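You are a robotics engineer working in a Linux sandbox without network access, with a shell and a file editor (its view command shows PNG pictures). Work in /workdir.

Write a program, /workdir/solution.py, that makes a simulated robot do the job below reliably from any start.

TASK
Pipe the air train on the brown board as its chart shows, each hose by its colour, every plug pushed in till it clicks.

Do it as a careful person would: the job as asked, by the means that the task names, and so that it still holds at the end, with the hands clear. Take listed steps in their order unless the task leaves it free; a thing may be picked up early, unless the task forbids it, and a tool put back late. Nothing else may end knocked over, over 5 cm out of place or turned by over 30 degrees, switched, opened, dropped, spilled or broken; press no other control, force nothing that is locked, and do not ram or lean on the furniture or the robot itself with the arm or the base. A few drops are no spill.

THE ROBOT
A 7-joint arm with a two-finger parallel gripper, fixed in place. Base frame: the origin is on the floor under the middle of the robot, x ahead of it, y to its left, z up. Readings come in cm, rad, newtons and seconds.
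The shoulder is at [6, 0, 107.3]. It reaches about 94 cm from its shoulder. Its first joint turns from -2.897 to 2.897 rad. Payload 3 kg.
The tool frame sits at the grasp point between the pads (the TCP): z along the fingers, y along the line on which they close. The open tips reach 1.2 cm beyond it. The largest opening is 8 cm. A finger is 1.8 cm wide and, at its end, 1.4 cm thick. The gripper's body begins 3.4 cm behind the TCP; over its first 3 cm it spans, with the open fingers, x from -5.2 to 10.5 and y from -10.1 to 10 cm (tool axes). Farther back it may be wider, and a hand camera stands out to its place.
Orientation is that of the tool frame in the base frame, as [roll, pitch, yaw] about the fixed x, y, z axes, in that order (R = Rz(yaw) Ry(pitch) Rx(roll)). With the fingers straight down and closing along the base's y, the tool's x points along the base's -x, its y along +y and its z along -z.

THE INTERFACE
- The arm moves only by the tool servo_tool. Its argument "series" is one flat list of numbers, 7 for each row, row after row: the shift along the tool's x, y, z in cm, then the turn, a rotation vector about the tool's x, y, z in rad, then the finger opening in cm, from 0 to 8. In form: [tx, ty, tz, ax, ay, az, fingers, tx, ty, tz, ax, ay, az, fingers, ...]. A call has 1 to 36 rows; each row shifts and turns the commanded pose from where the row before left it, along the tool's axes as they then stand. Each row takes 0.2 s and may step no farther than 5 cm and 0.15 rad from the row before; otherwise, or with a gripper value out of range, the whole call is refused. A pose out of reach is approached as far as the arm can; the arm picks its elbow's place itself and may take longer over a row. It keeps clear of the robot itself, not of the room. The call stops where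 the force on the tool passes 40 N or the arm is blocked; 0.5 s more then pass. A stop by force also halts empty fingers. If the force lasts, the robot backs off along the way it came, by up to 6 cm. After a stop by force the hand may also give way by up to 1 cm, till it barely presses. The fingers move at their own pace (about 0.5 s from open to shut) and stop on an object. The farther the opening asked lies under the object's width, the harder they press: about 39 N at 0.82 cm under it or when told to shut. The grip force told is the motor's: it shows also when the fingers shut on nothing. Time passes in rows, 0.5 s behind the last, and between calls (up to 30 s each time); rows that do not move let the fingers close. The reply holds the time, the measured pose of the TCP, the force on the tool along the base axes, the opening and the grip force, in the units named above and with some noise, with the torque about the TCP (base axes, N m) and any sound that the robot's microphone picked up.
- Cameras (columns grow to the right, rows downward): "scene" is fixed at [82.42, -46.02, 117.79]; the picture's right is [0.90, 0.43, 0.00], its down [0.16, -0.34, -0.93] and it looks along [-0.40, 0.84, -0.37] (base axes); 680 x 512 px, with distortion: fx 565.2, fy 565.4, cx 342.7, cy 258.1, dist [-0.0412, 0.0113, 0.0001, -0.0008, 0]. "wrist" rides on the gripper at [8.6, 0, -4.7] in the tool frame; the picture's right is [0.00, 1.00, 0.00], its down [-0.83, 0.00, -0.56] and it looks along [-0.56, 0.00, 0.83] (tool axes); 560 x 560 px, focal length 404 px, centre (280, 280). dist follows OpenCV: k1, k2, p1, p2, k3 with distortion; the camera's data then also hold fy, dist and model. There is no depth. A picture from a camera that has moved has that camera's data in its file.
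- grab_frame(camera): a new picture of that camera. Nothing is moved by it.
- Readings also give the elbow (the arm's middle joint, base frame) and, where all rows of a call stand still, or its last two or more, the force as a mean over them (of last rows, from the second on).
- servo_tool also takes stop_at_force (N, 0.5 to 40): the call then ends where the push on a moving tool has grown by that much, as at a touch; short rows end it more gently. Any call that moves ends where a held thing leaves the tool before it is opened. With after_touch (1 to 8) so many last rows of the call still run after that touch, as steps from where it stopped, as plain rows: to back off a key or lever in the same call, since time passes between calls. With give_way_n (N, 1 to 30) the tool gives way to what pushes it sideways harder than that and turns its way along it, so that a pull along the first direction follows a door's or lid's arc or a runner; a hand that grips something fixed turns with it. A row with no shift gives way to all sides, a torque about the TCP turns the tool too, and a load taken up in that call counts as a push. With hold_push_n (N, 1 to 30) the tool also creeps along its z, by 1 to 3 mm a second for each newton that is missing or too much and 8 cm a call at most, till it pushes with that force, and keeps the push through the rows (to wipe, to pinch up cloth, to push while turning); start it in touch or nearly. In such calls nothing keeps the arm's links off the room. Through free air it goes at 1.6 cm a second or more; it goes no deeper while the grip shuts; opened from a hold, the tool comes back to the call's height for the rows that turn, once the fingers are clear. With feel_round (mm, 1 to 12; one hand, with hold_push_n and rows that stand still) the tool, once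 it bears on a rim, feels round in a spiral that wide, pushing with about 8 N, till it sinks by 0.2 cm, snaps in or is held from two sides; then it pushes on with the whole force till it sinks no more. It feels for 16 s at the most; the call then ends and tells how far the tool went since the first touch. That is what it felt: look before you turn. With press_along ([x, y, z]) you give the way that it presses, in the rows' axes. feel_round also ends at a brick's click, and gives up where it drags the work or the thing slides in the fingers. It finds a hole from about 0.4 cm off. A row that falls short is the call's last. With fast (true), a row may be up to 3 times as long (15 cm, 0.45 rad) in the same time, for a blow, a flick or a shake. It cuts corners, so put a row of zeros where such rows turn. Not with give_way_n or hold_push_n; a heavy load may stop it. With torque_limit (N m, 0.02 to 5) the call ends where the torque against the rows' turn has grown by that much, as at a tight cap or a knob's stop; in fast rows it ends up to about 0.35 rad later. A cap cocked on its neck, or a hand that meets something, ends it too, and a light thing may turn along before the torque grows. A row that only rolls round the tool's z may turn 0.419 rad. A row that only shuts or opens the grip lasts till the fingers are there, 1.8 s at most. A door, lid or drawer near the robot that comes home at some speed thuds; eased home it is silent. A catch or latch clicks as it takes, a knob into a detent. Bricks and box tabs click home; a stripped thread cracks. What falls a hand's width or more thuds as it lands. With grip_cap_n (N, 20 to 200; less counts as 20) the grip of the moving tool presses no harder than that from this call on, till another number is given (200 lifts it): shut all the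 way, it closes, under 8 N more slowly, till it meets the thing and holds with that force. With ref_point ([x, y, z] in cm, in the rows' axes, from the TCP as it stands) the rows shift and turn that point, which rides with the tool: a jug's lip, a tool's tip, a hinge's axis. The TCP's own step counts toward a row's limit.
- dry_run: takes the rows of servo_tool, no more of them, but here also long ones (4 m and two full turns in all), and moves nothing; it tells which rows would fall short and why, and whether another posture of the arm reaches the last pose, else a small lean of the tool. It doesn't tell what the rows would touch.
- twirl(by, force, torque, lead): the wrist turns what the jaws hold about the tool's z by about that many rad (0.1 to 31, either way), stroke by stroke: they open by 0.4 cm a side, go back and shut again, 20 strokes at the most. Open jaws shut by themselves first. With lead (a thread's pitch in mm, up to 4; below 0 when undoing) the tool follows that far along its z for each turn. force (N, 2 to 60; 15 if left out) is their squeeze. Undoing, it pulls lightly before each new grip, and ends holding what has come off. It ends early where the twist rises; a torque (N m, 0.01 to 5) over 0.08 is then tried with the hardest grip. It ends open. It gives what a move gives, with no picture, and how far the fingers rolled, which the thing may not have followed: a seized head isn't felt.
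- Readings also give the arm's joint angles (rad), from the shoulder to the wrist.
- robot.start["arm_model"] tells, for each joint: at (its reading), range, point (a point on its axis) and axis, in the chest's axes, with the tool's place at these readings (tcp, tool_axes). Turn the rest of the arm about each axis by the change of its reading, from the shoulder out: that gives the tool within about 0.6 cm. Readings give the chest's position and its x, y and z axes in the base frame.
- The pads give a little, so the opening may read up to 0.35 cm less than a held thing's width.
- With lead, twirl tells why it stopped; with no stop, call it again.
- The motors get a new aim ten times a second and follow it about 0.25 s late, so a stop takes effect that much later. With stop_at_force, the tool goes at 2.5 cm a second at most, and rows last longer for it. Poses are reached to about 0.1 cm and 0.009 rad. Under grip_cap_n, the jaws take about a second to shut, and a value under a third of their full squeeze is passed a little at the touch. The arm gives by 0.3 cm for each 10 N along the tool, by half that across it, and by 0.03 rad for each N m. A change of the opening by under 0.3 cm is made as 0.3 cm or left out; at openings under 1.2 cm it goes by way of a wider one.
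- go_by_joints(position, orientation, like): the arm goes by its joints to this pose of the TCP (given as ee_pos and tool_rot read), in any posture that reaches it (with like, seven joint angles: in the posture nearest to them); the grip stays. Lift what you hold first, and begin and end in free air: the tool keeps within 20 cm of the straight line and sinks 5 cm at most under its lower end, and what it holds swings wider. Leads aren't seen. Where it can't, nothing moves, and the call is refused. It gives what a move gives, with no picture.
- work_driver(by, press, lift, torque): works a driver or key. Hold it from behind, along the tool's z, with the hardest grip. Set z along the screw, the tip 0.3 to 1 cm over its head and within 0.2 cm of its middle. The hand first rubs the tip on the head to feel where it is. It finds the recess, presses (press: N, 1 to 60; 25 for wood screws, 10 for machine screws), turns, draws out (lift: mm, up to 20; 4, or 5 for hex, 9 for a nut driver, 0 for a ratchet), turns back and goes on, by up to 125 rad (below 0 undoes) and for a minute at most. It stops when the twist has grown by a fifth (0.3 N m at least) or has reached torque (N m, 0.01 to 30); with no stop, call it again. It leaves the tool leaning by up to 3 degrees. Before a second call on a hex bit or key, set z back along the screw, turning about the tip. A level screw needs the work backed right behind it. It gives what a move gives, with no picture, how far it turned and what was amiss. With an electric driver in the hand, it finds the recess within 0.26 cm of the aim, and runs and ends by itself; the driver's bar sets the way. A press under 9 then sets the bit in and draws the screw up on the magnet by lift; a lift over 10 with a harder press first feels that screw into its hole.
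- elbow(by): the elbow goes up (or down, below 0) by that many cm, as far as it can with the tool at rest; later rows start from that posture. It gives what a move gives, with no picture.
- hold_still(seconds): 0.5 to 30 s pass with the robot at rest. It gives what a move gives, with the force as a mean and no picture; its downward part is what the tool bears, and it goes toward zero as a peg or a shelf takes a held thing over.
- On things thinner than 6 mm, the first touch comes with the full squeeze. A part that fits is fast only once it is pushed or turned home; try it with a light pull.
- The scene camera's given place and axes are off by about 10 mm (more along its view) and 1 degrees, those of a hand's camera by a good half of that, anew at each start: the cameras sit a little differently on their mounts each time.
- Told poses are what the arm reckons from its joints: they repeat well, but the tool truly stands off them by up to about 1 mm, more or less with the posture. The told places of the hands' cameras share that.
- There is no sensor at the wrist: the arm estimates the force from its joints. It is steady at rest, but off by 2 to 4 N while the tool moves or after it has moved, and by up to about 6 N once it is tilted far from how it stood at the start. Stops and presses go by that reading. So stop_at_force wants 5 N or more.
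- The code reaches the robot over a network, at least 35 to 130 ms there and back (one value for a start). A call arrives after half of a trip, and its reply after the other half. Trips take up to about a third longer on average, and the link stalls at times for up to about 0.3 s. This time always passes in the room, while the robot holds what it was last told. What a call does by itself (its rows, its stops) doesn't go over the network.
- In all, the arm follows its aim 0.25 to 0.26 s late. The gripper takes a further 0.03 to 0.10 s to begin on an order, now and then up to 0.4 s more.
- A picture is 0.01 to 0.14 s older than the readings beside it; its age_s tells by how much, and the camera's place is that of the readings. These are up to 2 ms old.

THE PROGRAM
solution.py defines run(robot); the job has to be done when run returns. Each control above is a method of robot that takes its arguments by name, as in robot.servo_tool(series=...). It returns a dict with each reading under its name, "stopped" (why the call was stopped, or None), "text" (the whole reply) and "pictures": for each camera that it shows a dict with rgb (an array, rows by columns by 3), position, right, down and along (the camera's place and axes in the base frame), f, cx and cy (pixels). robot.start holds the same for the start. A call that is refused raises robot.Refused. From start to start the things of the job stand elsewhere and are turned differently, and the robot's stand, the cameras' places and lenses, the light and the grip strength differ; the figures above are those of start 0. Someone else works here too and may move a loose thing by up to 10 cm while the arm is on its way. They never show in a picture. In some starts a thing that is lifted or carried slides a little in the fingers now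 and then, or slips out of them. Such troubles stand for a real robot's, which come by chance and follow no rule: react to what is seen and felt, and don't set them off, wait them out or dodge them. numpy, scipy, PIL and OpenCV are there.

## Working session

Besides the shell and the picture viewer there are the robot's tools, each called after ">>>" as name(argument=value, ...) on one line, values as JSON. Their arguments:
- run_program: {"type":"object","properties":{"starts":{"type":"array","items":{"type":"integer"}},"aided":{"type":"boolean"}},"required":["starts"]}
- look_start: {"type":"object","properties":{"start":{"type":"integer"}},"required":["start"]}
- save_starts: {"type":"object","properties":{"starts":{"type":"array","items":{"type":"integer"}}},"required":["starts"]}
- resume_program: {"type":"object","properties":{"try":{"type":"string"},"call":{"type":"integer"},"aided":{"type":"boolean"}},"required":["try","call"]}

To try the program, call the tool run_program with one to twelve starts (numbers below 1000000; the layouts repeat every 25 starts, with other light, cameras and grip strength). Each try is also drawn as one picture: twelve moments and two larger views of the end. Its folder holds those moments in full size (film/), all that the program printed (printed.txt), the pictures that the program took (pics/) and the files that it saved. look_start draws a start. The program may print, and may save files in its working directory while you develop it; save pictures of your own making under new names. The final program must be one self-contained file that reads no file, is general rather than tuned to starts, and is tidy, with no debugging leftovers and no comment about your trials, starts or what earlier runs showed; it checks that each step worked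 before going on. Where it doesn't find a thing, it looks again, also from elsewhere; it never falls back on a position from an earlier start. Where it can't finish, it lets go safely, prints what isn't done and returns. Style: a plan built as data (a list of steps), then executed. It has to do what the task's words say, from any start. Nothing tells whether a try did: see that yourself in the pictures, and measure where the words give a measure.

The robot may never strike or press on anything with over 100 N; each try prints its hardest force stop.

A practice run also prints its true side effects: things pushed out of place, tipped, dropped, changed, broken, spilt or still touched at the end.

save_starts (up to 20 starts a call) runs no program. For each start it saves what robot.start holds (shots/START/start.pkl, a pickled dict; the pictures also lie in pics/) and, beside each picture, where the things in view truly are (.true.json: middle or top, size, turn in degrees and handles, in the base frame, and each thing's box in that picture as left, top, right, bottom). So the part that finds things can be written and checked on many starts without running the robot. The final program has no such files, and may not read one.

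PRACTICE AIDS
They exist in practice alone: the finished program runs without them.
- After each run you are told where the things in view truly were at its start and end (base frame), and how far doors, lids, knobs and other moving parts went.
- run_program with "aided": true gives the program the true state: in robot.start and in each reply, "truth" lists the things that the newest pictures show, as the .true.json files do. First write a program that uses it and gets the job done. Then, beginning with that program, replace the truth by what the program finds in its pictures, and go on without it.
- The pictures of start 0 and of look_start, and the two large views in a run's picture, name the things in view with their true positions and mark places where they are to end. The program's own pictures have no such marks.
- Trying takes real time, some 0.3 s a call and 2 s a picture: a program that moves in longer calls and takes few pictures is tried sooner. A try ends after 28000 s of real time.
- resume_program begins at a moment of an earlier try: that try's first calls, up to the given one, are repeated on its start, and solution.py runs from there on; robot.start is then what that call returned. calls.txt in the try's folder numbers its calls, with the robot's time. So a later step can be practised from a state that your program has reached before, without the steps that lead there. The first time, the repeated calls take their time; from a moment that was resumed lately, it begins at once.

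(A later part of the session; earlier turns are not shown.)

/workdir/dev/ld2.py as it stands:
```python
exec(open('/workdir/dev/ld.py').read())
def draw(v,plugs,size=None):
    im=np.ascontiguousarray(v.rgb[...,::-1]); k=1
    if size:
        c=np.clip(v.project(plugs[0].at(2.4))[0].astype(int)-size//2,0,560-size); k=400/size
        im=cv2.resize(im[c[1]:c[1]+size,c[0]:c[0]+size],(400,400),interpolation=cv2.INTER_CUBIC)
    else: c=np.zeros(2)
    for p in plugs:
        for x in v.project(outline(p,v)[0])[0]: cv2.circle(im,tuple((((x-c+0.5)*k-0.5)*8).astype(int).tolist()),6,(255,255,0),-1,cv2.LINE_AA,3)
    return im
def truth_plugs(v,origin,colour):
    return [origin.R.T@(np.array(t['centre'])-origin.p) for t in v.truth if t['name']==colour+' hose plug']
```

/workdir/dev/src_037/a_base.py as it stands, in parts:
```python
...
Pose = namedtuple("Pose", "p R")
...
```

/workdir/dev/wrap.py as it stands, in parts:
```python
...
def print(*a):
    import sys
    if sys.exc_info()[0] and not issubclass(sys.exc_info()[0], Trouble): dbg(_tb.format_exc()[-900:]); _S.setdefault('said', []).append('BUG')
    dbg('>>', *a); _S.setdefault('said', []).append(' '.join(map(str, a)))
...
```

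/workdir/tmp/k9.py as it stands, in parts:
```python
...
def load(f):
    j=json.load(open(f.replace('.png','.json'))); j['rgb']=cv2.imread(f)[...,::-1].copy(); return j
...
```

```bash
cd /workdir && cat tmp/k20.py; echo ------; cat tmp/s6.py; echo ------; cat tmp/k21.py; echo -----; cat dev/rp.py; echo ----; cat tmp/ed.py; echo ----; cat dev/wrap.py; cat dev/show.sh
```

```text
exec(open('/workdir/dev/rp.py').read())
R=Run('039_start206')
ims=[]
for v0 in (35,39,43,47):
    j,c,views,box=R.sighted(v0)
    o=views[0].origin
    print(v0,'truth',[(o.R.T@(np.array(t['centre'])-o.p)).round(1).tolist() for t in views[0].truth if t['name']=='yellow hose plug'])
    bn=best_near; L=[]
    fp=fit_plug
    def fit_plug2(v,c,p):
        r=fp(v,c,p); print('    cand',p.at(2.4).round(1),p.axis.round(2),'%.2f'%likeness(v,c,*p)[0],'->',r.at(2.4).round(1),r.axis.round(2),'%.2f'%likeness(v,c,*r)[0]); return r
    fit_plug=fit_plug2
    P=find_plugs(views,c,box); fit_plug=fp
    for p in P: print('  plug',p.at(2.4).round(1),p.axis.round(2),likeness(views,c,*p))
    row=[]
    for v in views:
        ctr=v.project(j.ends[c][0].plug.at(4))[0].astype(int); im=cv2.resize(v.rgb[ctr[1]-55:ctr[1]+55,ctr[0]-75:ctr[0]+75][...,::-1],None,fx=3,fy=3,interpolation=cv2.INTER_CUBIC)
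        for e,col in zip(j.ends[c],[(0,0,255),(255,0,0)]):
            for x in v.project(np.vstack([e.plug.at(np.array([0,1.4,3.75])),e.line]))[0]: cv2.circle(im,tuple(((x-ctr+[75,55]+0.5)*3).astype(int)),2,col,-1)
        row.append(im)
    ims.append(np.hstack(row))
cv2.imwrite('/workdir/tmp/m.png',np.vstack(ims))
------
exec(open('/workdir/dev/rp.py').read())
import sys,time,re
np.set_printoptions(precision=1,suppress=True,linewidth=200)
cases=[('032_start22',63),('029_start60',152),('032_start24',126),('032_start24',138),('030_start104',45),('030_start106',35),('030_start106',75),('030_start114',80),('030_start110',40),('030_start108',63)]
for run,v0 in cases[int(sys.argv[1])::2]:
    j,c,vs=Run(run).located(v0); t=time.time(); j.tried[c]=[]
    try: r=j.choose_move(c)
    except Trouble as e: print(run,v0,e); continue
    end=min(j.ends[c],key=lambda end:np.linalg.norm(end.balls[:,:3]-r[0].point,axis=1).min())
    print(run[4:],v0,c,'want',r[0].wanted.plug.at(2.4)[:2],'arc %.1f'%r[0].arc,r[0].point[:2],'skew %.0f'%np.degrees(np.arcsin(r[0].axis@r[1].pose.R[:,1])),'clut %.2f'%r[1].clutter(end.without_stretch(balls_of(sum(j.ends.values(),[])),r[0].point)),'z',r[1].pose.R[:,2],'by',r[3][-1].p-r[1].pose.p,'turn %.0f'%np.degrees(Rot.from_matrix(r[3][-1].R@r[1].pose.R.T).as_rotvec()[2]),'top %.0f'%max(x.p[2] for x in r[3]),'%.0fs'%(time.time()-t))
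------
exec(open('/workdir/dev/rp.py').read())
import re
for d in sorted(glob.glob('/workdir/runs/02[78]_*')+glob.glob('/workdir/runs/03[0-9]_*')):
    if not os.path.exists(d+'/log.pkl'): continue
    log=pickle.load(open(d+'/log.pkl','rb')); txt=open(d+'/dbg.txt').read().split('\n')
    for e in log['events']:
        if e[0]!='located' or not e[2]: continue
        x=log['views'][e[2][0]]; o=Pose(*x['origin'])
        T=[o.R.T@(np.array(t['centre'])-o.p) for t in x['truth'] or [] if t['name']==e[1]+' hose plug']
        if len(T)==2 and max(t[2] for t in T)<2.5 and min(t[2] for t in T)>0 and np.linalg.norm(T[0]-T[1])<3.3:
            i=[k for k,l in enumerate(txt) if 'located %s %s'%(e[1],e[2]) in l]
            nxt=[re.sub(' +',' ',l.split('] ',1)[1])[:95] for l in txt[i[0]+1:i[0]+4] if 'refused' not in l and 'located' not in l][:2] if i else ''
            print(os.path.basename(d)[:3],d.split('start')[1],e[1][:3],e[2][0],T[0].round(0)[:2],'%.1f'%np.linalg.norm(T[0]-T[1]),nxt[0] if nxt else '', '|', [x[:50] for x in nxt[1:] if '>>' in x or '!' in x])
-----
# replay helper: R=Run('runs/016_start0'); R.view(k); job,seen=R.job(event_index)
exec(open('/workdir/dev/ld2.py').read())
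import os
class FakeRobot:
    class Refused(Exception): pass
    def __init__(s,start): s.start=start
class Run:
    def __init__(s,d):
        if not d.startswith('/'): d='/workdir/runs/'+d.replace('runs/','')
        s.d=d; s.log=pickle.load(open(d+'/log.pkl','rb')); s.files=sorted([f for f in glob.glob(d+'/pics/*_wrist.png') if not os.path.basename(f).startswith('000')],key=lambda f:int(os.path.basename(f).split('_')[0]))
        s.start=s.log.get('start') or pickle.load(open('/workdir/shots/%d/start.pkl'%(int(d.split('start')[1])%25),'rb'))
    def view(s,k):
        x=s.log['views'][k]; v=View(dict(rgb=cv2.imread(s.files[k])[...,::-1].copy(),f=x['f'],cx=280.,cy=280.),Pose(*x['camera']),Pose(*x['tool']),x['opening']); v.index=k; v.truth=x['truth']; v.origin=Pose(*x['origin']); return v
    def sights(s): return [e for e in s.log['events'] if e[0]=='sight']
    def mk(s,st):
        j=Job(FakeRobot(s.start)); j.arm.work_in(Pose(*st['origin'])); j.seated=set(st['seated']); j.hanging.update(st['hanging']); j.awkward.update(st.get('awkward2',{})); j.tried.update(st.get('tried',{})); j.arm.arches={'black':PUMP_OUTLET+[[-1,0,3],[-3,0,4]],**st['arches']}; j.under=st['under']
        j.ends={c:[End(p and Plug(*p),l) for p,l in es] for c,es in st['ends'].items()}
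        j.arm.mount=Pose(*st['mount']); j.arm.reading=dict(s.start,**st['reading']); j.arm.opening=st['opening']
        return j
    def located(s,v0):
        "job as after the locate whose first view is v0"
        e=[e for e in s.log['events'] if e[0]=='located' and e[2] and e[2][0]==v0][0]
        return s.mk(e[3]),e[1],[s.view(k) for k in e[2]]
    def sighted(s,v0):
        e=[e for e in s.sights() if e[2] and e[2][0]==v0][0]
        return s.mk(e[4]),e[1],[s.view(k) for k in e[2]],e[3]
    def mont(s,ks,out='/workdir/tmp/m.png',cols=4,scale=0.6): mont([s.files[k] for k in ks],out,cols,scale)

class SimRobot:
    "kinematic stand-in: joints follow orders"
    class Refused(Exception): pass
    def __init__(s,start,q,verbose=True):
        s.start=start; s.k=Kinematics(start,SAME); s.q=np.array(q,float); s.w=8.; s.verbose=verbose; s.moves=[]
        p,R,_,_=s.k.forward(s.q); s.pose=Pose(p[0],R[0])
    def ik(s,pose):
        for _ in range(15):
            e,J=s.k._miss(s.q[None],pose.p,pose.R); w=np.array([1,1,1,30,30,30.]); e,J=e[0,:6]*w,J[0,:6]*w[:,None]
            s.q=np.clip(s.q-np.linalg.solve(J.T@J+np.eye(7),J.T@e),s.k.low,s.k.high)
        s.pose=pose
    def reply(s): return {'ee_pos':s.pose.p,'tool_rot':Rot.from_matrix(s.pose.R).as_euler('xyz'),'joint angles':s.q.copy(),'opening':s.w,'stopped':None,'text':''}
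    def go_by_joints(s,position,orientation,like):
        s.moves.append((s.q.copy(),np.array(like)))
        s.q=np.array(like); s.ik(Pose(np.array(position),Rot.from_euler('xyz',orientation).as_matrix()))
        if s.verbose: print('   go',s.q.round(2),np.round(position,1))
        return s.reply()
    def servo_tool(s,series,**k):
        for r in np.reshape(series,(-1,7)): s.ik(compose(s.pose,Pose(r[:3],turn(r[3:6])))); s.w=max(r[6],1.38)
        return s.reply()
    def hold_still(s,seconds): return s.reply()
def simulate(j,start,verbose=True):
    j.arm.robot=SimRobot(start,j.arm.joints,verbose); j.arm.reading=j.arm.robot.reply(); return j.arm.robot
----
def sub(f,a,b):
    f='/workdir/dev/src/'+f+'.py' if '/' not in f else f
    s=open(f).read(); assert s.count(a)==1,(f,a,s.count(a)); open(f,'w').write(s.replace(a,b))
def cut(f,a,b,new):
    f='/workdir/dev/src/'+f+'.py' if '/' not in f else f
    s=open(f).read(); i=s.index(a); j=s.index(b,i) if b else len(s); open(f,'w').write(s[:i]+new+s[j:])
----


# ======== development wrapper (not part of the final program)
import pickle as _pk, time as _tm, traceback as _tb, builtins as _bi
np.set_printoptions(precision=2, suppress=True, linewidth=200)
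_LOG = {'views': [], 'events': [], 'joints': []}
_OUT = open('dbg.txt', 'w')
_S = {}
def dbg(*a):
    _bi.print('[%4.0f #%d v%d]' % (_S['arm'].reading['clock'] if 'arm' in _S else 0, _S.get('n', 0), len(_LOG['views'])), *a, file=_OUT); _OUT.flush()
def print(*a):
    import sys
    if sys.exc_info()[0] and not issubclass(sys.exc_info()[0], Trouble): dbg(_tb.format_exc()[-900:]); _S.setdefault('said', []).append('BUG')
    dbg('>>', *a); _S.setdefault('said', []).append(' '.join(map(str, a)))
class _Spy:
    def __init__(s, r): s._r = r; s.start = r.start; s.Refused = r.Refused
    def __getattr__(s, name):
        f = getattr(s._r, name)
        def g(**kw):
            q0 = _S.get('q')
            try: rep = f(**kw)
            except s.Refused as e:
                _LOG['joints'].append((q0, kw, None)); dbg('   refused', np.array(q0 or 0), np.array(kw.get('like', 0))); raise
            _S['n'] = _S.get('n', 0) + 1; _S['q'] = rep.get('joint angles', q0)
            if name == 'go_by_joints':
                _LOG['joints'].append((q0, kw, _S['q']))
                if np.abs(np.array(_S['q']) - kw['like']).max() > 0.3: dbg('   other posture', np.array(kw['like']), np.array(_S['q']))
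            if rep.get('truth'): _S['truth'] = rep['truth']
            h = [l for l in rep['text'].split('\n') if l.startswith('heard')]
            st = rep.get('stopped') or ''
            if (h and h != ['heard: snap']) or (st and 'sank and bears' not in st and not ('as much as was asked' in st and _S.get('ins'))): dbg('   !', name, h, st[:110], rep.get('force'), 'w', rep.get('opening'))
            return rep
        return g
def _wrap(cls, name, after, before=None):
    f = getattr(cls, name)
    def g(self, *a, **k):
        if before: before(self, a)
        t = _tm.process_time(); r = f(self, *a, **k); after(self, r, a, _tm.process_time() - t); return r
    setattr(cls, name, g)
def _tr(colour):
    o = _S['arm'].origin
    return [(o.R.T @ (np.array(t['centre']) - o.p)).round(1).tolist() for t in _S.get('truth', []) if t['name'] == colour + ' hose plug']
def _state(job): return dict(seated=set(job.seated), ends={c: [(e.plug and tuple(e.plug), e.line) for e in es] for c, es in job.ends.items()}, hanging=dict(job.hanging), arches=dict(job.arm.arches), under=set(job.under), awkward2={c: list(x) for c, x in job.awkward.items()}, tried={c: list(x) for c, x in job.tried.items()}, origin=tuple(job.arm.origin), mount=tuple(job.arm.mount), offsets=[tuple(x) for x in job.arm.camera_offsets[-5:]], n=_S.get('n'), v=len(_LOG['views']), q=job.arm.joints, opening=job.arm.opening, reading={k: job.arm.reading[k] for k in ('ee_pos', 'tool_rot', 'joint angles', 'opening')})
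def _v(s, v, a, t):
    _S['arm'] = s; v.index = len(_LOG['views']); _LOG['views'].append(dict(camera=tuple(v.camera), tool=tuple(v.tool), opening=v.opening, origin=tuple(s.origin), truth=_S.get('truth'), f=v.focal))
_wrap(Arm, 'view', _v)
_wrap(Job, 'measure_board', lambda s, r, a, t: dbg('board', s.arm.origin.p, 'shoulder', s.arm.kinematics.shoulder, 'mount', s.arm.mount.p))
def _e(e): return (e.plug and (e.plug.at(2.4).round(1).tolist(), e.plug.axis.round(2).tolist()), len(e.line), e.plug and abs(e.plug.axis[2]) < 0.5 and e.hang[::2].round(1).tolist())
def _sg(s, r, a, t): _LOG['events'].append(('sight', a[0], [v.index for v in a[1]], a[2], _state(s)))
_wrap(Job, 'sight', _sg)
def _lo(s, r, a, t):
    _LOG['events'].append(('located', a[0], [v.index for v in r], _state(s)))
    es = s.ends[a[0]]; tr = _tr(a[0])
    err = [round(float(min([np.linalg.norm(e.plug.at(2.4) - x) for x in tr], default=-1)), 1) for e in es if e.plug]
    dbg('located', a[0], [v.index for v in r], *map(_e, es), 'err', err, *(['truth', tr] if len(err) < len(s.free_sockets(a[0])) or max(err) > 0.35 else []))
_wrap(Job, 'locate', _lo, lambda s, a: _LOG['events'].append(('locate', a[0], _state(s))))
_wrap(Job, 'find_hoses', lambda s, r, a, t: dbg('survey', {c: [(bool(e.plug), len(e.line)) for e in es] for c, es in s.ends.items()}, s.under))
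def _pk_(s, r, a, t):
    if not r and t > 8: dbg(' no pick %.0fs' % t)
    if r: dbg(' pick', r.plug.at(2.4), 'way', r.grasp.way, 'skew', r.skew, 'slant %.0f' % np.degrees(np.arcsin(skewed(r.plug, r.grasp.way, r.skew).axis @ r.grasp.pose.R[:, 2])), r.grasp.opening, 'room %.1f' % r.grasp.room(s.obstacles()), 'hose %.2f' % min(r.grasp.hose_room(e.line[:12]) for e in s.ends[a[0]]), r.socket, '%.0f' % np.degrees(r.yaw), r.hang if r.hang is not None else '', '%.0fs' % t)
_wrap(Job, 'choose_pick', _pk_)
_wrap(Job, 'choose_reseat', lambda s, r, a, t: dbg(' RESEAT', s.awkward[a[0]][-1], r and (r.out_of, r.grasp.way, r.hang, r.socket, '%.0f' % np.degrees(r.yaw), hanging_place(r.socket, r.yaw, r.hang)), '%.0fs' % t))
_wrap(Job, 'choose_move', lambda s, r, a, t: dbg(' MOVE arc', r[0].arc, r[0].point, 'z', r[1].pose.R[:, 2], 'by', r[3][-1].p - r[1].pose.p, 'turn %.0f' % np.degrees(Rot.from_matrix(r[3][-1].R @ r[1].pose.R.T).as_rotvec()[2]), 'top %.0f' % max(x.p[2] for x in r[3]), '%.0fs' % t))
_fh = fit_held
def fit_held(v, e):
    r = _fh(v, e); _S['fit'] = (r[0].moved(inverse(v.tool)), r[1]); return r
def _ih(s, r, a, t):
    _LOG['events'].append(('held', a[0], len(_LOG['views']) - 1, tuple(a[1]), tuple(r)))
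    d = r.tip - a[1].tip; th = lambda p: np.degrees(np.arctan2(p.axis[2], p.axis[0]))
    if (np.linalg.norm(d) > 0.25 or abs(th(r) - th(a[1])) > 1.5 or _S['fit'][1] < 28) and s.arm.pose.p[2] > 11: dbg('   held change', d, 'th %.1f>%.1f (%.1f) sharp %.0f' % (th(a[1]), th(r), th(_S['fit'][0]), _S['fit'][1]), 'w', s.arm.width)
_wrap(Job, 'in_hand', _ih)
def _tk(s, r, a, t): _S['ins'] = (r, a[1].socket, a[1].yaw); _S['tips'] = []
_wrap(Job, 'take', _tk)
def _sv(s, r, a, t):
    if _S.get('ins') and s.opening == 0:
        held = Plug(*[e for e in _LOG['events'] if e[0] == 'held'][-1][4]); p = held.moved(s.pose); x = p.tip - SOCKETS[_S['ins'][1]]
        if x[2] < 0.15: _S['tips'].append(x)
    elif s.opening and _S.get('ins'):
        r = _S['ins']; T = _S['tips']; _S['ins'] = None
        dbg('  into', r[1], 'depths', np.array([-x[2] for x in T]), 'off', T and np.array([T[-1] @ heading(r[2] - np.pi / 2), T[-1] @ heading(r[2])]))
_wrap(Arm, 'servo', _sv)
def _st(s, r, a, t):
    if r is not True and r is not np.True_ and (r is not None or len(s.seated) == 9): dbg('   stands?', a[0], a[1], r, [v.index for v in a[2]])
_wrap(Job, 'stands', _st)
def _pb(s, a): _S['z0'] = s.arm.pose.p.copy()
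def _pa(s, r, a, t):
    if _S.get('again'): _S['again'].append('%s %.2f%s' % (_S['again'][0], _S['z0'][2] - s.arm.pose.p[2], ' SNAP' if r else ''))
_wrap(Job, 'press', _pa, _pb)
def _gb(s, a): _S['again'] = [a[1]]
def _ga(s, r, a, t):
    x = _S.pop('again'); _S.setdefault('drops', []).extend(x[1:] or [a[1] + ' SKIPPED'])
    if a[1] == 'METER IN': dbg('again', ', '.join(_S['drops']))
_wrap(Job, 'press_again', _ga, _gb)
_run = run
def run(robot):
    _LOG['start'] = {k: v for k, v in robot.start.items() if k not in ('pictures', 'truth')}
    try: _run(_Spy(robot))
    except Exception: dbg(_tb.format_exc()); _S.setdefault('said', []).append('CRASH ' + _tb.format_exc()[-300:])
    _pk.dump(_LOG, open('log.pkl', 'wb'))
    _bi.print(' | '.join(x for x in _S.get('said', []) if 'clicked into' not in x)[-300:])
#!/bin/sh
# compact dbg view: dev/show.sh RUN [from [to]]
grep -v "clicked into" /workdir/runs/$1/dbg.txt | sed -E 's/ +/ /g; s/\[ /[/g; s/ \]/]/g; s/, /,/g; s/stopped in row [0-9]+: //; s/the force on the tool changed by as much as was asked.*ro /touch /' | cut -c1-${W:-190} | sed -n "${2:-1},${3:-\$}p"
```

```bash
cd /workdir && cp -r dev/src dev/src_039 && ls && ls tries 2>/dev/null | tail -30; df -h /workdir | tail -1
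```

```text
__pycache__
dev
pics
runs
shots
solution.py
start0
tmp
/dev/vda        252G  8.5G   73G  11% /
```

```bash
cd /workdir && python tmp/k20.py && python tmp/k21.py; W=200 dev/show.sh 039_start206 | grep -v refused | head -30
```

```text
35 truth [[38.5, -12.1, 0.6], [38.4, -10.3, 0.6]]
    cand [ 38.6 -10.3   0.6] [-0.98  0.15  0.1 ] 0.92 -> [ 38.6 -10.5   0.8] [-0.97  0.25 -0.06] 0.92
    cand [ 39.9 -12.8   0.9] [ 0.89 -0.43  0.16] 0.86 -> [ 39.8 -12.7   0.9] [ 0.87 -0.48  0.13] 0.83
    cand [ 38.8 -10.9   1.4] [-0.95  0.3  -0.1 ] 0.93 -> [ 38.6 -10.5   0.8] [-0.97  0.25 -0.06] 0.92
    cand [26.3  3.1  0.9] [-0.49  0.79 -0.37] 0.80 -> [26.5  3.4  0.9] [-0.45  0.87 -0.18] 0.51
    cand [27.6 -0.4  1.1] [ 0.84 -0.3   0.45] 0.83 -> [27.7  0.   0.8] [ 0.59 -0.63  0.5 ] 0.70
    cand [ 38.9 -11.4   2.1] [-0.92  0.36 -0.18] 0.90 -> [ 38.6 -10.5   0.8] [-0.97  0.25 -0.06] 0.92
    cand [ 39.9 -13.1   1.4] [ 0.63  0.16 -0.76] 0.84 -> [ 39.8 -12.6   0.7] [ 0.87 -0.19 -0.46] 0.79
  plug [ 38.6 -10.5   0.8] [-0.97  0.25 -0.06] [0.92]
  plug [ 39.8 -12.7   0.9] [ 0.87 -0.48  0.13] [0.83]
  plug [27.7  0.   0.8] [ 0.59 -0.63  0.5 ] [0.7]
39 truth [[38.4, -12.1, 0.6], [38.4, -10.3, 0.6]]
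    cand [ 38.7 -10.4   1. ] [-0.96  0.26 -0.05] 0.94 -> [ 38.7 -10.4   1. ] [-0.97  0.25 -0.07] 0.94
    cand [ 38.8 -10.8   1.6] [-0.92  0.34 -0.22] 0.93 -> [ 38.7 -10.4   1. ] [-0.97  0.25 -0.07] 0.94
    cand [ 38.9 -11.    2. ] [-0.89  0.37 -0.27] 0.93 -> [ 38.7 -10.4   0.9] [-0.97  0.25 -0.07] 0.94
    cand [ 39.8 -12.5   0.6] [ 0.74 -0.56  0.36] 0.86 -> [ 39.7 -12.6   1. ] [ 0.87 -0.47  0.13] 0.84
    cand [ 38.9 -12.6   1.6] [-0.92  0.34  0.18] 0.91 -> [ 38.6 -12.1   0.9] [-0.9   0.43 -0.07] 0.93
    cand [27.5 -0.5  1.3] [ 0.86 -0.28  0.43] 0.84 -> [27.7  0.2  0.8] [ 0.58 -0.61  0.54] 0.69
    cand [ 38.9 -10.8   1.6] [-0.94  0.32 -0.15] 0.94 -> [ 38.7 -10.4   1. ] [-0.97  0.25 -0.07] 0.94
  plug [ 38.7 -10.4   1. ] [-0.97  0.25 -0.07] [0.94]
  plug [ 38.6 -12.1   0.9] [-0.9   0.43 -0.07] [0.93]
  plug [27.7  0.2  0.8] [ 0.58 -0.61  0.54] [0.69]
43 truth [[21.0, -12.9, 0.6], [22.3, -14.2, 0.6]]
    cand [ 22.3 -14.    0.2] [0.91 0.35 0.24] 0.92 -> [ 22.5 -14.1   0.5] [0.92 0.39 0.03] 0.88
    cand [ 20.8 -13.1   1.1] [0.97 0.24 0.01] 0.88 -> [ 21.2 -12.9   0.6] [0.98 0.19 0.02] 0.86
    cand [19.4 -2.4  3. ] [ 0.61  0.46 -0.64] 0.83 -> [19.3 -2.5  3.2] [ 0.54  0.51 -0.67] 0.76
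    cand [ 21.6 -14.7   1.4] [0.93 0.27 0.24] 0.85 -> [ 22.5 -14.1   0.5] [0.92 0.39 0.03] 0.88
    cand [19.3 -1.7  2. ] [-0.56 -0.61  0.56] 0.82 -> [19.5 -1.4  1.9] [-0.59 -0.64  0.5 ] 0.77
    cand [28.4 -1.8  2.4] [-0.59 -0.72  0.35] 0.80 -> [28.2 -1.8  2.4] [-0.55 -0.69  0.47] 0.69
    cand [ 22.1 -13.2   0.3] [ 1.   -0.01 -0.03] 0.83 -> [ 22.5 -13.1   0.3] [ 0.92  0.1  -0.38] 0.78
  plug [ 22.5 -14.1   0.5] [0.92 0.39 0.03] [0.88]
  plug [ 21.2 -12.9   0.6] [0.98 0.19 0.02] [0.86]
  plug [19.5 -1.4  1.9] [-0.59 -0.64  0.5 ] [0.77]
  plug [19.3 -2.5  3.2] [ 0.54  0.51 -0.67] [0.76]
  plug [28.2 -1.8  2.4] [-0.55 -0.69  0.47] [0.69]
47 truth [[20.4, -16.4, 0.6], [22.0, -14.0, 0.8]]
    cand [ 20.3 -16.1   0.7] [ 0.98 -0.1   0.15] 0.89 -> [ 20.6 -16.3   0.8] [ 1.   -0.01 -0.01] 0.85
    cand [ 19.2 -16.1   1.2] [ 0.98 -0.03  0.19] 0.87 -> [ 19.2 -15.9   0.9] [ 0.99 -0.01  0.16] 0.85
    cand [19.6 -1.9  2.6] [ 0.6   0.51 -0.62] 0.82 -> [19.4 -2.4  3.5] [ 0.58  0.53 -0.62] 0.77
    cand [19.  -1.4  1.9] [-0.55 -0.6   0.58] 0.82 -> [19.6 -1.3  2.2] [-0.71 -0.54  0.45] 0.74
    cand [28.3 -1.7  2.4] [-0.77 -0.58  0.29] 0.80 -> [28.2 -1.6  2.4] [-0.57 -0.7   0.42] 0.72
    cand [26.6 -1.2  2.6] [-0.11 -0.93  0.36] 0.80 -> [26.5 -1.4  2.9] [-0.12 -0.86  0.49] 0.74
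    cand [26.4 -3.4  4.5] [ 0.14  0.43 -0.89] 0.81 -> [26.4 -3.3  4.7] [ 0.23  0.34 -0.91] 0.69
  plug [ 19.2 -15.9   0.9] [ 0.99 -0.01  0.16] [0.85]
  plug [ 20.6 -16.3   0.8] [ 1.   -0.01 -0.01] [0.85]
  plug [19.4 -2.4  3.5] [ 0.58  0.53 -0.62] [0.77]
  plug [26.5 -1.4  2.9] [-0.12 -0.86  0.49] [0.74]
  plug [19.6 -1.3  2.2] [-0.71 -0.54  0.45] [0.74]
  plug [28.2 -1.6  2.4] [-0.57 -0.7   0.42] [0.72]
  plug [26.4 -3.3  4.7] [ 0.23  0.34 -0.91] [0.69]
028 29 red 22 [  6. -15.] 2.2  MOVE arc 19 [-13.27 -9.34 0.32] z [ 0. 0. -1.] by [ 4.27 -5.69 0.78] turn 15 top 30 4s | []
028 29 gre 58 [ 65. -13.] 2.1  MOVE arc 8 [58.35 -5.65 0.32] z [-0.28 0.32 -0.91] by [ 2.54 1.51 -0. ] turn 12 top 6 3s | []
028 29 gre 62 [ 70. -10.] 2.2  MOVE arc 11 [58.58 -2.41 0.32] z [-0.35 0.24 -0.91] by [-52.58 -12.62 0.78] turn 125 top 30 5s | []
028 33 gre 45 [ 58. -13.] 2.3  MOVE arc 2 [56.51 -8.21 0.32] z [ 0. 0. -1.] by [3.9 0.41 0. ] turn 12 top 5 1s | []
028 33 blu 63 [ 35. -17.] 2.4  MOVE arc 2 [ 40.58 -13.14 0.32] z [ 0. 0. -1.] by [16.77 5.18 0. ] turn 84 top 5 1s | []
028 39 blu 68 [ 46. -11.] 2.7  MOVE arc 18 [63.65 -3.47 0.32] z [ 0. 0. -1.] by [ -4.65 -11.56 0.78] turn 153 top 30 5s | []
028 56 blu 75 [ 55. -12.] 2.7  MOVE arc 2 [ 49.8 -10.61 0.32] z [ 0. 0. -1.] by [-3. -0.36 0.78] turn -132 top 35 8s | []
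028 56 blu 79 [43. -8.] 1.8  MOVE arc 2 [ 46.88 -11.93 0.32] z [ 0. 0. -1.] by [-1.57 -3.63 0. ] turn 12 top 5 1s | []
030 104 gre 45 [ 65. -13.] 2.1  MOVE arc -2 [ 65. -13.09 1.03] z [ 0.43 -0.26 -0.87] by [3.82 3.13 0. ] turn 12 top 6 6s | [' ! servo_tool [] stopped in row 6: the force on th']
030 104 gre 49 [ 65. -13.] 2.2  MOVE arc 7 [60.8 -4.91 1.53] z [-0.12 0.46 -0.88] by [-2.13 -0.02 -0. ] turn -18 top 6 5s | []
030 106 yel 35 [ 39. -12.] 1.7  MOVE arc -2 [ 39.07 -10.56 0.86] z [-0.36 0.1 -0.93] by [ 2.73 1.49 -0. ] turn -6 top 6 4s | [' ! servo_tool [] stopped in row 3: the force on th']
030 106 yel 39 [ 39. -12.] 1.8  MOVE arc 7 [ 46.09 -17.44 0.32] z [ 0. 0. -1.] by [-0.14 -1.94 -0. ] turn 18 top 5 4s | []
030 106 blu 75 [ 55. -11.] 2.2  MOVE arc 2 [ 50.35 -10.41 0.32] z [ 0. 0. -1.] by [-3.55 1.41 0.78] turn -135 top 35 8s | []
030 106 blu 79 [43. -9.] 1.7  pick [42.69 -8.53 2.46] way [-0.14 0.04 -0.99] skew 0 slant 45 3.4 room 1.8 hose 0.32 DRYER OU | []
030 107 blu 67 [51. -4.] 3.1  MOVE arc 2 [53.53 -0.57 0.32] z [ 0. 0. -1.] by [-3.03 -8.71 -0. ] turn 6 top 5 3s | []
030 108 gre 45 [ 58. -12.] 2.3  MOVE arc 3 [56.2 -7.39 0.32] z [ 0. 0. -1.] by [ 3.73 0.33 -0. ] turn 12 top 5 2s | []
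030 108 blu 63 [ 35. -16.] 3.0  MOVE arc 2 [ 40.56 -13.08 0.32] z [ 0. 0. -1.] by [17.56 6.04 -0. ] turn 84 top 5 4s | []
030 114 blu 80 [ 46. -12.] 2.9  MOVE arc -2 [ 46.81 -11.78 0.84] z [-0.11 -0.1 -0.99] by [ 5.48 -4.03 -0. ] turn 24 top 6 3s | [' ! servo_tool [] stopped in row 5: the force on th']
030 114 blu 84 [ 46. -12.] 3.0  pick [ 46.53 -12.03 0.95] way [-0.19 -0.03 -0.98] skew -16 slant 45 3.4 room 0.4 hose 0.17 FLO | []
032 21 blu 77 [ 49. -15.] 2.0  MOVE arc 4 [48.95 -8.64 0.32] z [ 0. 0. -1.] by [-15.15 -6.36 0.78] turn -86 top 35 5s | []
032 21 blu 81 [ 27. -15.] 2.1  pick [ 27.34 -14.73 1.13] way [ 0.08 -0.21 -0.97] skew 16 slant 49 3.4 room 0.7 hose 1.46 DRYE | []
032 22 blu 63 [46. -2.] 2.5  MOVE arc -2 [45.67 -1.12 0.81] z [-0.21 0.73 -0.65] by [ 9.47 -11.36 0. ] turn 18 top 6 3s | [' ! servo_tool [] stopped in row 4: the force on th']
032 22 blu 67 [46. -2.] 2.5  MOVE arc -2 [45.65 -1.11 0.81] z [-0.21 0.73 -0.65] by [ 9.52 -11.32 0. ] turn 18 top 6 3s | [' ! servo_tool [] stopped in row 4: the force on th']
032 22 blu 71 [46. -2.] 2.5  MOVE arc -2 [45.65 -1.12 0.82] z [-0.21 0.74 -0.64] by [ 9.39 -11.43 0. ] turn 18 top 6 3s | [' ! servo_tool [] stopped in row 4: the force on th']
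032 22 blu 75 [46. -2.] 2.5  MOVE arc -2 [45.64 -1.12 0.79] z [-0.21 0.73 -0.65] by [ -2.84 -13.85 0.31] turn -87 top 35 4s | []
032 22 blu 79 [46. -2.] 2.5  MOVE arc -2 [45.65 -1.11 0.8 ] z [-0.21 0.74 -0.64] by [ -2.85 -13.86 0.3 ] turn -87 top 35 4s | [' ! servo_tool [] stopped in row 4: the force on th']
032 22 blu 83 [46. -2.] 2.6  MOVE arc -2 [45.66 -1.11 0.79] z [-0.21 0.73 -0.65] by [ -2.85 -13.87 0.31] turn -87 top 35 4s | [' ! servo_tool [] stopped in row 4: the force on th']
032 22 blu 87 [46. -2.] 2.8  MOVE arc -2 [45.66 -1.1 0.84] z [-0.2 0.74 -0.64] by [ -2.86 -13.87 0.26] turn -86 top 35 4s | [' ! servo_tool [] stopped in row 4: the force on th']
032 22 blu 107 [46. -2.] 3.0  MOVE arc -2 [45.66 -1.11 0.86] z [-0.2 0.73 -0.65] by [ -2.86 -13.87 0.24] turn -86 top 35 4s | []
032 22 blu 111 [46. -2.] 3.1  MOVE arc -2 [45.67 -1.12 0.83] z [-0.2 0.74 -0.65] by [ -2.87 -13.86 0.27] turn -86 top 35 4s | [' ! servo_tool [] stopped in row 4: the force on th']
032 24 blu 126 [ 46. -10.] 2.4  MOVE arc -2 [45.4 -9.55 1.36] z [ 0.02 -0.07 -1. ] by [ 5.8 -4.87 0. ] turn 12 top 6 3s | [' ! servo_tool [] stopped in row 5: the force on th']
032 24 blu 130 [ 45. -10.] 2.3  MOVE arc -2 [44.87 -9.57 0.99] z [ 0.07 -0.39 -0.92] by [ 8.54 -4.63 0. ] turn 18 top 6 4s | [' ! servo_tool [] stopped in row 4: the force on th']
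032 24 blu 134 [ 45. -10.] 2.2  MOVE arc -2 [44.42 -9.46 1.01] z [-0. 0.02 -1. ] by [ 8.94 -4.86 0. ] turn 24 top 5 3s | [' ! servo_tool [] stopped in row 5: the force on th']
032 24 blu 138 [ 44. -10.] 2.2  MOVE arc -2 [44.13 -9.57 1.07] z [ 0.06 -0.38 -0.92] by [-1.34 0.59 0.03] turn -98 top 35 3s | [' ! servo_tool [] stopped in row 4: the force on th']
032 24 blu 142 [ 44. -10.] 2.2  MOVE arc -2 [42.13 -8.45 0.93] z [-0.04 -0.12 -0.99] by [ 0.63 -6.59 0.17] turn -71 top 35 4s | [' ! servo_tool [] stopped in row 5: the force on th']
032 24 blu 146 [ 44. -10.] 2.2  MOVE arc -2 [42.09 -8.51 0.91] z [-0.04 -0.12 -0.99] by [ 0.67 -6.54 0.19] turn -71 top 35 3s | [' ! servo_tool [] stopped in row 4: the force on th']
032 24 blu 150 [ 44. -10.] 2.6  MOVE arc -2 [44.2 -9.48 0.95] z [-0. 0. -1.] by [-27. -5.52 0.15] turn 83 top 34 4s | [' ! servo_tool [] stopped in row 4: the force on th']
032 24 blu 197 [ 44. -10.] 2.8  MOVE arc -2 [44.36 -9.26 0.85] z [-0. 0.01 -1. ] by [-37.16 -5.73 0.25] turn 80 top 35 4s | [' ! servo_tool [] stopped in row 6: the force on th']
032 24 blu 201 [44. -9.] 3.0  MOVE arc -2 [41.65 -7.84 0.95] z [ 0.03 0.66 -0.75] by [ 1.1 -7.23 0.16] turn -65 top 35 4s | [' ! servo_tool [] stopped in row 5: the force on th']
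032 24 blu 205 [44. -9.] 3.0  MOVE arc -2 [44.19 -9.05 0.83] z [-0.19 0.39 -0.9 ] by [-1.39 -5.94 0.27] turn -97 top 35 4s | [' ! servo_tool [] stopped in row 5: the force on th']
032 24 blu 262 [44. -9.] 3.1  MOVE arc 34 [43.86 -4.26 0.32] z [-0.02 0.42 -0.91] by [ 3.94 -4.74 0.78] turn -93 top 35 4s | []
032 24 blu 266 [ 43. -10.] 2.2  MOVE arc 2 [47.96 -9.43 0.32] z [-0.4 0.14 -0.91] by [-1.16 -5.57 0.78] turn 19 top 35 3s | []
032 24 blu 270 [ 42. -16.] 2.3  pick [ 41.73 -15.57 1.13] way [-0.01 0.21 -0.98] skew -24 slant 45 3.4 room 2.0 hose 1.04 FLOW | []
035 22 blu 67 [46. -2.] 2.5  MOVE arc -4.1 [45.55 -3.12 0.77] z [-0.39 0.66 -0.65] by [ 10.03 -11.28 0. ] turn 18 top 6 4s | []
035 24 blu 59 [ 45. -10.] 2.3  MOVE arc -4.1 [ 45.75 -11.5 0.96] z [-0.01 0.03 -1. ] by [ 7.61 -4.6 0. ] turn 18 top 5 5s | []
035 46 blu 59 [ 49. -15.] 2.0  MOVE arc 4 [48.98 -8.63 0.32] z [ 0. 0. -1.] by [-15.18 -6.37 0.78] turn -86 top 35 5s | []
035 46 blu 63 [ 28. -15.] 1.9  pick [ 27.56 -15.19 2.56] way [-0.06 0. -1. ] skew 0 slant 45 3.4 room 2.0 hose 1.45 DRYER OUT | []
035 47 blu 59 [46. -1.] 2.5  MOVE arc -4.1 [45.51 -3.1 0.76] z [-0.38 0.67 -0.64] by [ 9.93 -11.39 0. ] turn 18 top 6 4s | []
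035 49 blu 59 [ 45. -10.] 2.3  MOVE arc -4.1 [ 45.78 -11.48 0.89] z [-0.01 0.04 -1. ] by [ 7.55 -4.76 0. ] turn 18 top 5 4s | []
035 72 blu 59 [46. -2.] 2.5  MOVE arc -4.1 [45.54 -3.08 0.87] z [-0.39 0.64 -0.66] by [ 10. -11.32 0. ] turn 18 top 6 4s | []
037 206 yel 35 [ 40. -11.] 1.6  MOVE arc 9 [ 50.05 -14.18 0.32] z [ 0. 0. -1.] by [-38.85 -0.82 0.78] turn -142 top 35 8s | [">> pipe the yellow hose: the hand can't bring the "]
037 206 blu 103 [ 55. -12.] 1.7  MOVE arc 8 [47.26 -5.11 0.32] z [-0.17 0.39 -0.91] by [ 5.54 -3.89 0.78] turn -113 top 35 7s | []
037 206 blu 107 [ 43. -12.] 1.7  MOVE arc 10 [54.67 -8.8 0.32] z [ 0. 0. -1.] by [ 0.13 -0.2 0.78] turn 4 top 35 5s | []
037 206 blu 111 [ 44. -12.] 2.3  MOVE arc 4 [ 49.18 -10.64 0.32] z [ 0. 0. -1.] by [-0.38 -4.36 0.78] turn -10 top 35 3s | ['>> pipe the blue hose: no plug of the blue hose ca']
037 206 blu 115 [ 43. -15.] 2.4  pick [ 42.85 -12.89 0.74] way [-0.04 -0.22 -0.97] skew 24 slant 59 3.4 room 0.8 hose 1.40 DRYE | []
037 214 blu 73 [ 46. -11.] 2.6  pick [ 46.13 -11.46 0.96] way [-0.18 -0. -0.98] skew -24 slant 45 3.4 room 0.6 hose 1.05 FLOW  | []
037 219 gre 45 [ 62. -14.] 2.7  MOVE arc 9 [52.89 -6.64 0.32] z [ 0. 0. -1.] by [-41.69 -8.36 0.78] turn 41 top 35 9s | []
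037 219 gre 49 [ 23. -16.] 2.7  MOVE arc 2 [ 18.43 -15.56 0.32] z [ 0. 0. -1.] by [13.95 -1.51 -0. ] turn 0 top 5 6s | []
037 219 blu 77 [ 46. -10.] 2.2  MOVE arc 3 [50.09 -6.1 0.32] z [ 0. 0. -1.] by [-17.29 -8.9 0.78] turn -40 top 35 3s | []
037 219 blu 81 [ 28. -15.] 2.4  pick [ 27.54 -15.01 0.88] way [ 0.13 -0.21 -0.97] skew 16 slant 54 3.4 room 0.7 hose 0.65 DRYE | []
039 206 yel 35 [ 39. -12.] 1.8  MOVE arc -2.0999999999999996 [ 38.91 -10.56 0.85] z [-0.68 0.17 -0.72] by [ 2.74 1.51 -0. ] tu | [' ! servo_tool [] stopped in row 3: the force on th']
039 206 yel 39 [ 38. -12.] 1.8  MOVE arc 10 [ 49.27 -16.15 0.32] z [ 0. 0. -1.] by [-39.07 1.15 0.78] turn -135 top 35 6s | []
039 206 yel 43 [ 21. -13.] 1.8  MOVE arc 10 [ 10.5 -15.71 0.32] z [ 0. 0. -1.] by [-0.3 0.71 0.78] turn 7 top 35 5s | []
039 206 yel 47 [ 20. -16.] 2.9  pick [ 20.58 -16.3 0.78] way [-0.01 0.1 -0.99] skew 0 slant 45 3.4 room 1.4 hose 0.91 TRAP IN  | [" ! servo_tool ['heard: thud'] stopped in row 1: th"]
039 206 blu 199 [ 55. -12.] 2.1  MOVE arc 3 [49.54 -9.65 0.32] z [ 0. 0. -1.] by [-1.74 0.65 0.78] turn -124 top 35 7s | []
039 206 blu 203 [43. -8.] 2.3  MOVE arc -3.3 [ 41.84 -10.49 0.31] z [ 0.3 0.37 -0.88] by [ 1.03 -6.01 -0. ] turn 18 top 6 3s | ['>> pipe the blue hose: the fingers closed to 0.00 ']
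039 206 blu 207 [42. -6.] 2.2  MOVE arc 13 [55.84 -2.71 0.32] z [ 0. 0. -1.] by [ 1.96 -6.29 0.78] turn -22 top 35 4s | []
039 206 blu 211 [ 43. -11.] 3.3  pick [43.14 -7.56 0.81] way [ 0.06 -0.1 -0.99] skew 0 slant 45 2.4 room 1.2 hose 1.04 DRYER OU | []
039 219 gre 45 [ 62. -14.] 2.7  MOVE arc -3.3 [ 62.52 -14.82 0.91] z [ 0.4 -0.33 -0.85] by [-38.96 -0.23 0.19] turn 40 top 35  | []
039 219 gre 49 [ 23. -15.] 3.1  pick [ 22.89 -15.01 0.9 ] way [ 0.14 -0.1 -0.99] skew -16 slant 45 3.4 room 0.6 hose 0.14 METE | []
039 219 blu 67 [ 46. -10.] 2.2  MOVE arc 4 [50.85 -5.45 0.32] z [ 0. 0. -1.] by [-17.05 -9.55 0.78] turn -40 top 35 5s | []
039 219 blu 71 [ 28. -14.] 2.2  pick [ 27.63 -14.43 1.37] way [ 0. -0.21 -0.98] skew 16 slant 45 3.4 room 0.8 hose 1.30 DRYER  | []
039 303 blu 49 [ 51. -16.] 2.8  MOVE arc 4 [48.81 -9.69 0.32] z [ 0. 0. -1.] by [ 9.16 4.5 -0. ] turn 42 top 5 5s | [' ! servo_tool [] stopped in row 20: the force on t']
039 304 gre 45 [ 65. -13.] 2.1  MOVE arc -4.1 [ 66.41 -14.56 1.2 ] z [ 0.08 -0.09 -0.99] by [ 4.08 3.53 -0. ] turn 12 top 6 4s | []
039 307 blu 63 [48. -6.] 3.1  pick [48.31 -5.83 0.75] way [-0.1 0.03 -0.99] skew 24 slant 35 3.4 room 1.5 hose 1.92 DRYER OU | []
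[32 #29 v9] board [42.43 43.33 74.06] shoulder [5.03 -56.38 33.24] mount [0.45 0.38 -0.31]
[60 #53 v17] survey {'red': [(True,38),(True,38)],'yellow': [(True,38),(True,38)],'green': [(True,38),(True,38)],'blue': [(True,38),(True,38)],'black': [(True,38)]} set()
[86 #64 v20] located red [17,18,19] (([11.0,-13.1,0.7],[1.0,-0.08,-0.01]),38,[-6.5,-5.5]) (([9.8,-17.8,0.7],[1.0,-0.07,-0.04]),38,[5.9,-6.9]) err [0.1,0.1]
[86 #64 v20] pick [10.98 -13.12 0.69] way [-0. 0.11 -0.99] skew -8 slant 45 3.4 room 0.6 hose 0.90 FOAM IN 50 [-6.54 0. -5.54] 1s
[113 #85 v23] held change [0.02 -0.07 -0.28] th 45.0>45.9 (47.6) sharp 36 w 1.4
[126 #94 v24] into FOAM IN depths [0.15 0.43 1.37] off [0.15 0.01]
[149 #111 v27] located red [24,25,26] (([22.2,-4.5,5.5],[0.14,0.24,-0.96]),18,np.False_) err [0.3]
[149 #111 v27] pick [22.19 -4.52 5.51] way [-0.37 0.91 0.17] skew 0 slant 45 3.4 room 0.8 hose 0.31 FLOW OUT -10 0s
[184 #137 v31] into FLOW OUT depths [0.41 1.36] off [0. -0.01]
[198 #149 v34] located yellow [31,32,33] (([28.4,-8.8,0.8],[-0.96,-0.28,-0.04]),38,[8.0,-10.9]) (([29.2,-13.6,0.8],[-0.95,-0.3,-0.03]),38,[0.8,-4.0]) err [0.3,0.3]
[198 #149 v34] MOVE arc 9 [39.7 -8.56 0.32] z [-0.41 0.09 -0.91] by [8.74 -7.55 -0.] turn -24 top 6 3s
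[241 #175 v38] located yellow [35,36,37] (([38.6,-10.5,0.8],[-0.97,0.25,-0.06]),38,[7.3,-9.5]) err [0.4] truth [[38.5,-12.1,0.6],[38.4,-10.3,0.6]]
[241 #175 v38] MOVE arc -2.0999999999999996 [38.91 -10.56 0.85] z [-0.68 0.17 -0.72] by [2.74 1.51 -0.] turn -6 top 6 5s
[260 #183 v39] ! servo_tool [] touch [-0.3,0.7,5.4] w 2.73
[261 #183 v39] >> pipe the yellow hose: the open hand stopped short of its grasp
[275 #195 v42] located yellow [39,40,41] (([38.7,-10.4,1.0],[-0.97,0.25,-0.07]),38,[7.4,-9.4]) (([38.6,-12.1,0.9],[-0.9,0.43,-0.07]),38,[1.6,-4.0]) err [0.5,0.4] truth [[38.4,-12.1,0.6],[38.4,-10.3,0.
[275 #195 v42] MOVE arc 10 [49.27 -16.15 0.32] z [0. 0. -1.] by [-39.07 1.15 0.78] turn -135 top 35 6s
[344 #239 v46] located yellow [43,44,45] (([22.5,-14.1,0.5],[0.92,0.39,0.03]),38,[7.5,-9.3]) (([21.2,-12.9,0.6],[0.98,0.19,0.02]),38,[1.8,-4.2]) err [0.2,0.2]
[344 #239 v46] MOVE arc 10 [10.5 -15.71 0.32] z [0. 0. -1.] by [-0.3 0.71 0.78] turn 7 top 35 5s
[392 #268 v50] located yellow [47,48,49] (([19.2,-15.9,0.9],[0.99,-0.01,0.16]),38,[0.3,-7.1]) (([20.6,-16.3,0.8],[1.0,-0.01,-0.01]),38,[3.9,-5.5]) err [1.3,0.3] truth [[20.4,-16.4,0.6],[22.0,-14.0,0.8
[392 #268 v50] pick [20.58 -16.3 0.78] way [-0.01 0.1 -0.99] skew 0 slant 45 3.4 room 1.4 hose 0.91 TRAP IN 10 [3.95 0. -5.46] 1s
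[412 #280 v51] ! servo_tool ['heard: thud'] the force on the tool passed its limit at 40 N (the readings are from after the stop); the c [0.2,-1.6,4.1] w 1.38
[415 #282 v52] >> pipe the yellow hose: the yellow plug doesn't sit right in the fingers
[419 #286 v52] ! go_by_joints ['heard: thud,thud'] [0.9,-4.6,1.9] w 7.99
[578 #407 v85] >> pipe the yellow hose: the yellow hose is not to be seen
[700 #503 v112] >> pipe the yellow hose: the yellow hose is not to be seen
[796 #579 v133] located yellow [130,131,132] (([18.7,-2.7,4.4],[-0.46,0.43,-0.77]),35,np.False_) err [82.8] truth [[20.8,-34.8,-73.0],[19.8,-31.9,-73.1]]
[796 #579 v133] MOVE arc 18 [22.65 -11.16 21.11] z [-0.16 0.88 0.46] by [-26.72 1.01 -19.43] turn 83 top 29 4s
[813 #587 v134] >> pipe the yellow hose: the yellow hose is no longer where it was
[859 #622 v143] located yellow [140,141,142] (None,13,None) err [] truth [[20.8,-34.8,-73.0],[19.8,-31.8,-73.1]]
```

View /workdir/tmp/m.png

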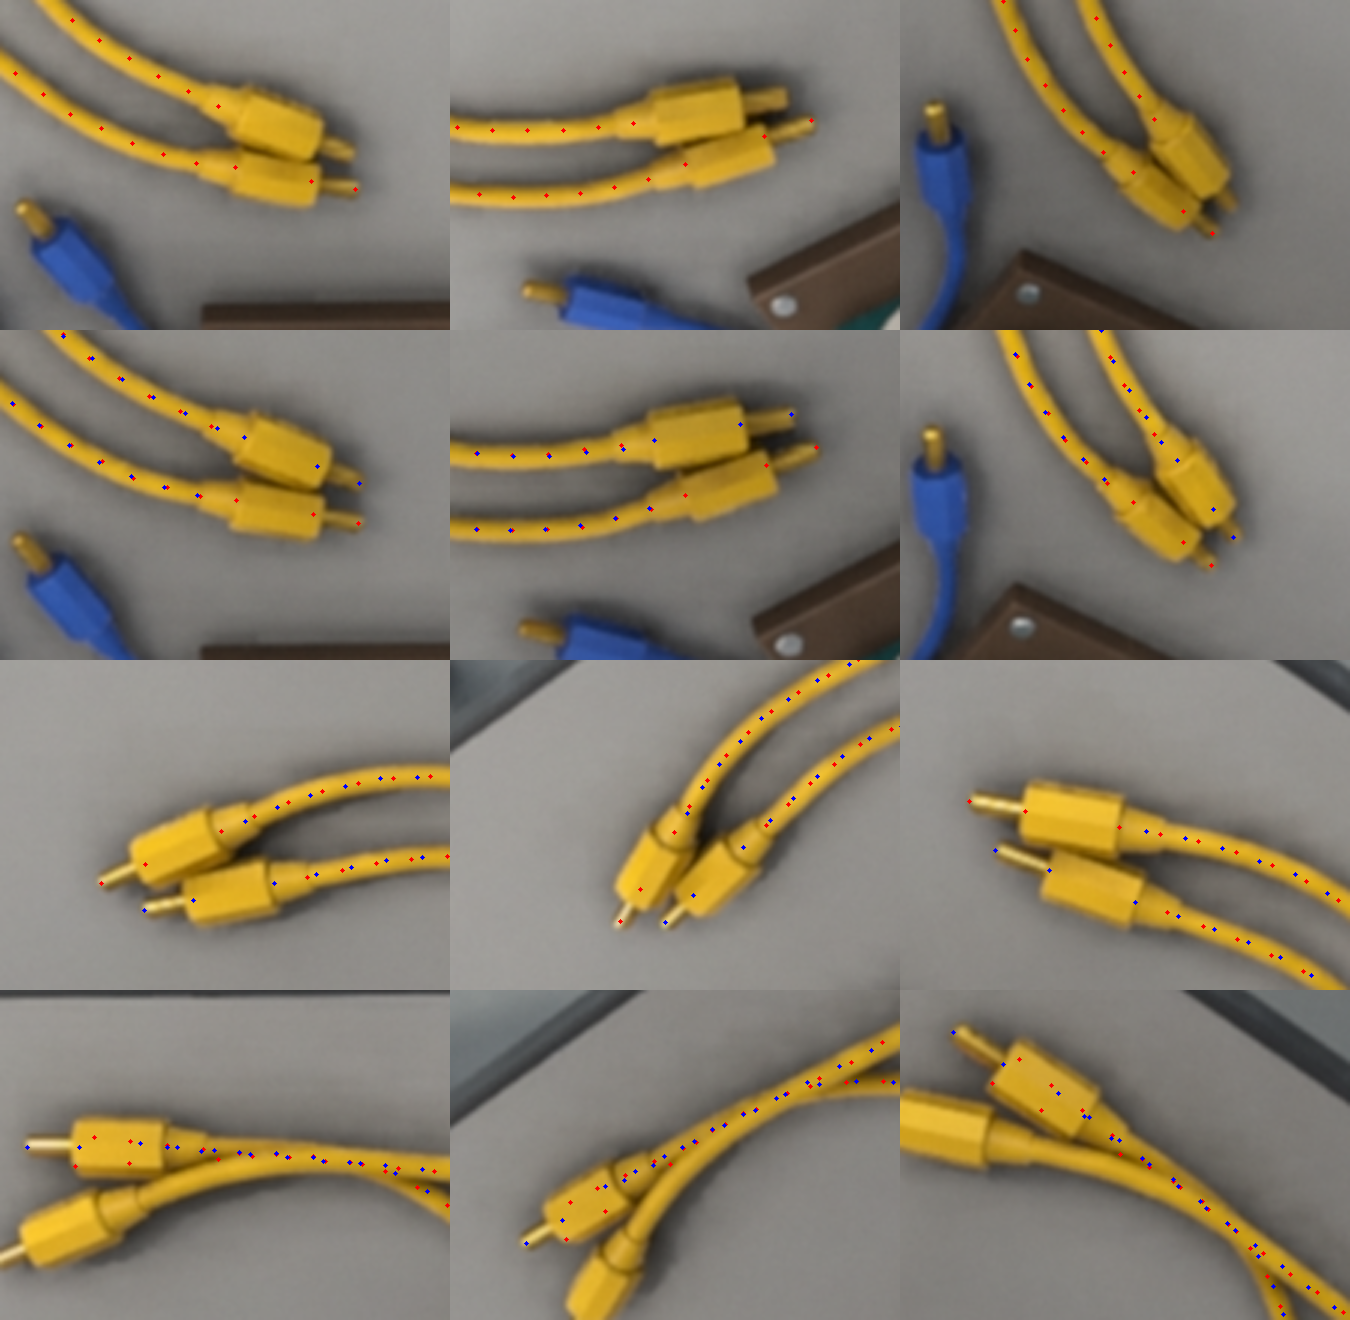

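```bash
cd /workdir && cat > tmp/q1.py <<'E'
exec(open('/workdir/dev/rp.py').read())
import sys,time
cases=[]
for d in sorted(glob.glob('/workdir/runs/02[78]_*')+glob.glob('/workdir/runs/03[0-9]_*')):
    if not os.path.exists(d+'/log.pkl'): continue
    log=pickle.load(open(d+'/log.pkl','rb'))
    for e in log['events']:
        if e[0]!='located' or not e[2]: continue
        x=log['views'][e[2][0]]; o=Pose(*x['origin'])
        T=[o.R.T@(np.array(t['centre'])-o.p) for t in x['truth'] or [] if t['name']==e[1]+' hose plug']
        if not T or min(t[2] for t in T)<0: continue
        near=len(T)==2 and np.linalg.norm(T[0]-T[1])<3.6
        cases.append((os.path.basename(d),e[2][0],e[1],near,max(t[2] for t in T)>3))
print(len(cases),sum(c[3] for c in cases),sum(c[2]=='yellow' for c in cases),sum(c[4] for c in cases))
pickle.dump(cases,open('/workdir/tmp/q_cases.pkl','wb'))
E
python tmp/q1.py; ls runs | cut -c1-3 | uniq -c | tail -15; ls runs/039_start206/pics | wc -l
```

```text
774 89 165 338
      1 023
      6 024
      1 025
      6 026
      9 027
     12 028
      6 029
      8 030
     10 031
      3 032
      6 035
     12 036
     12 037
      1 038
     12 039
688
```

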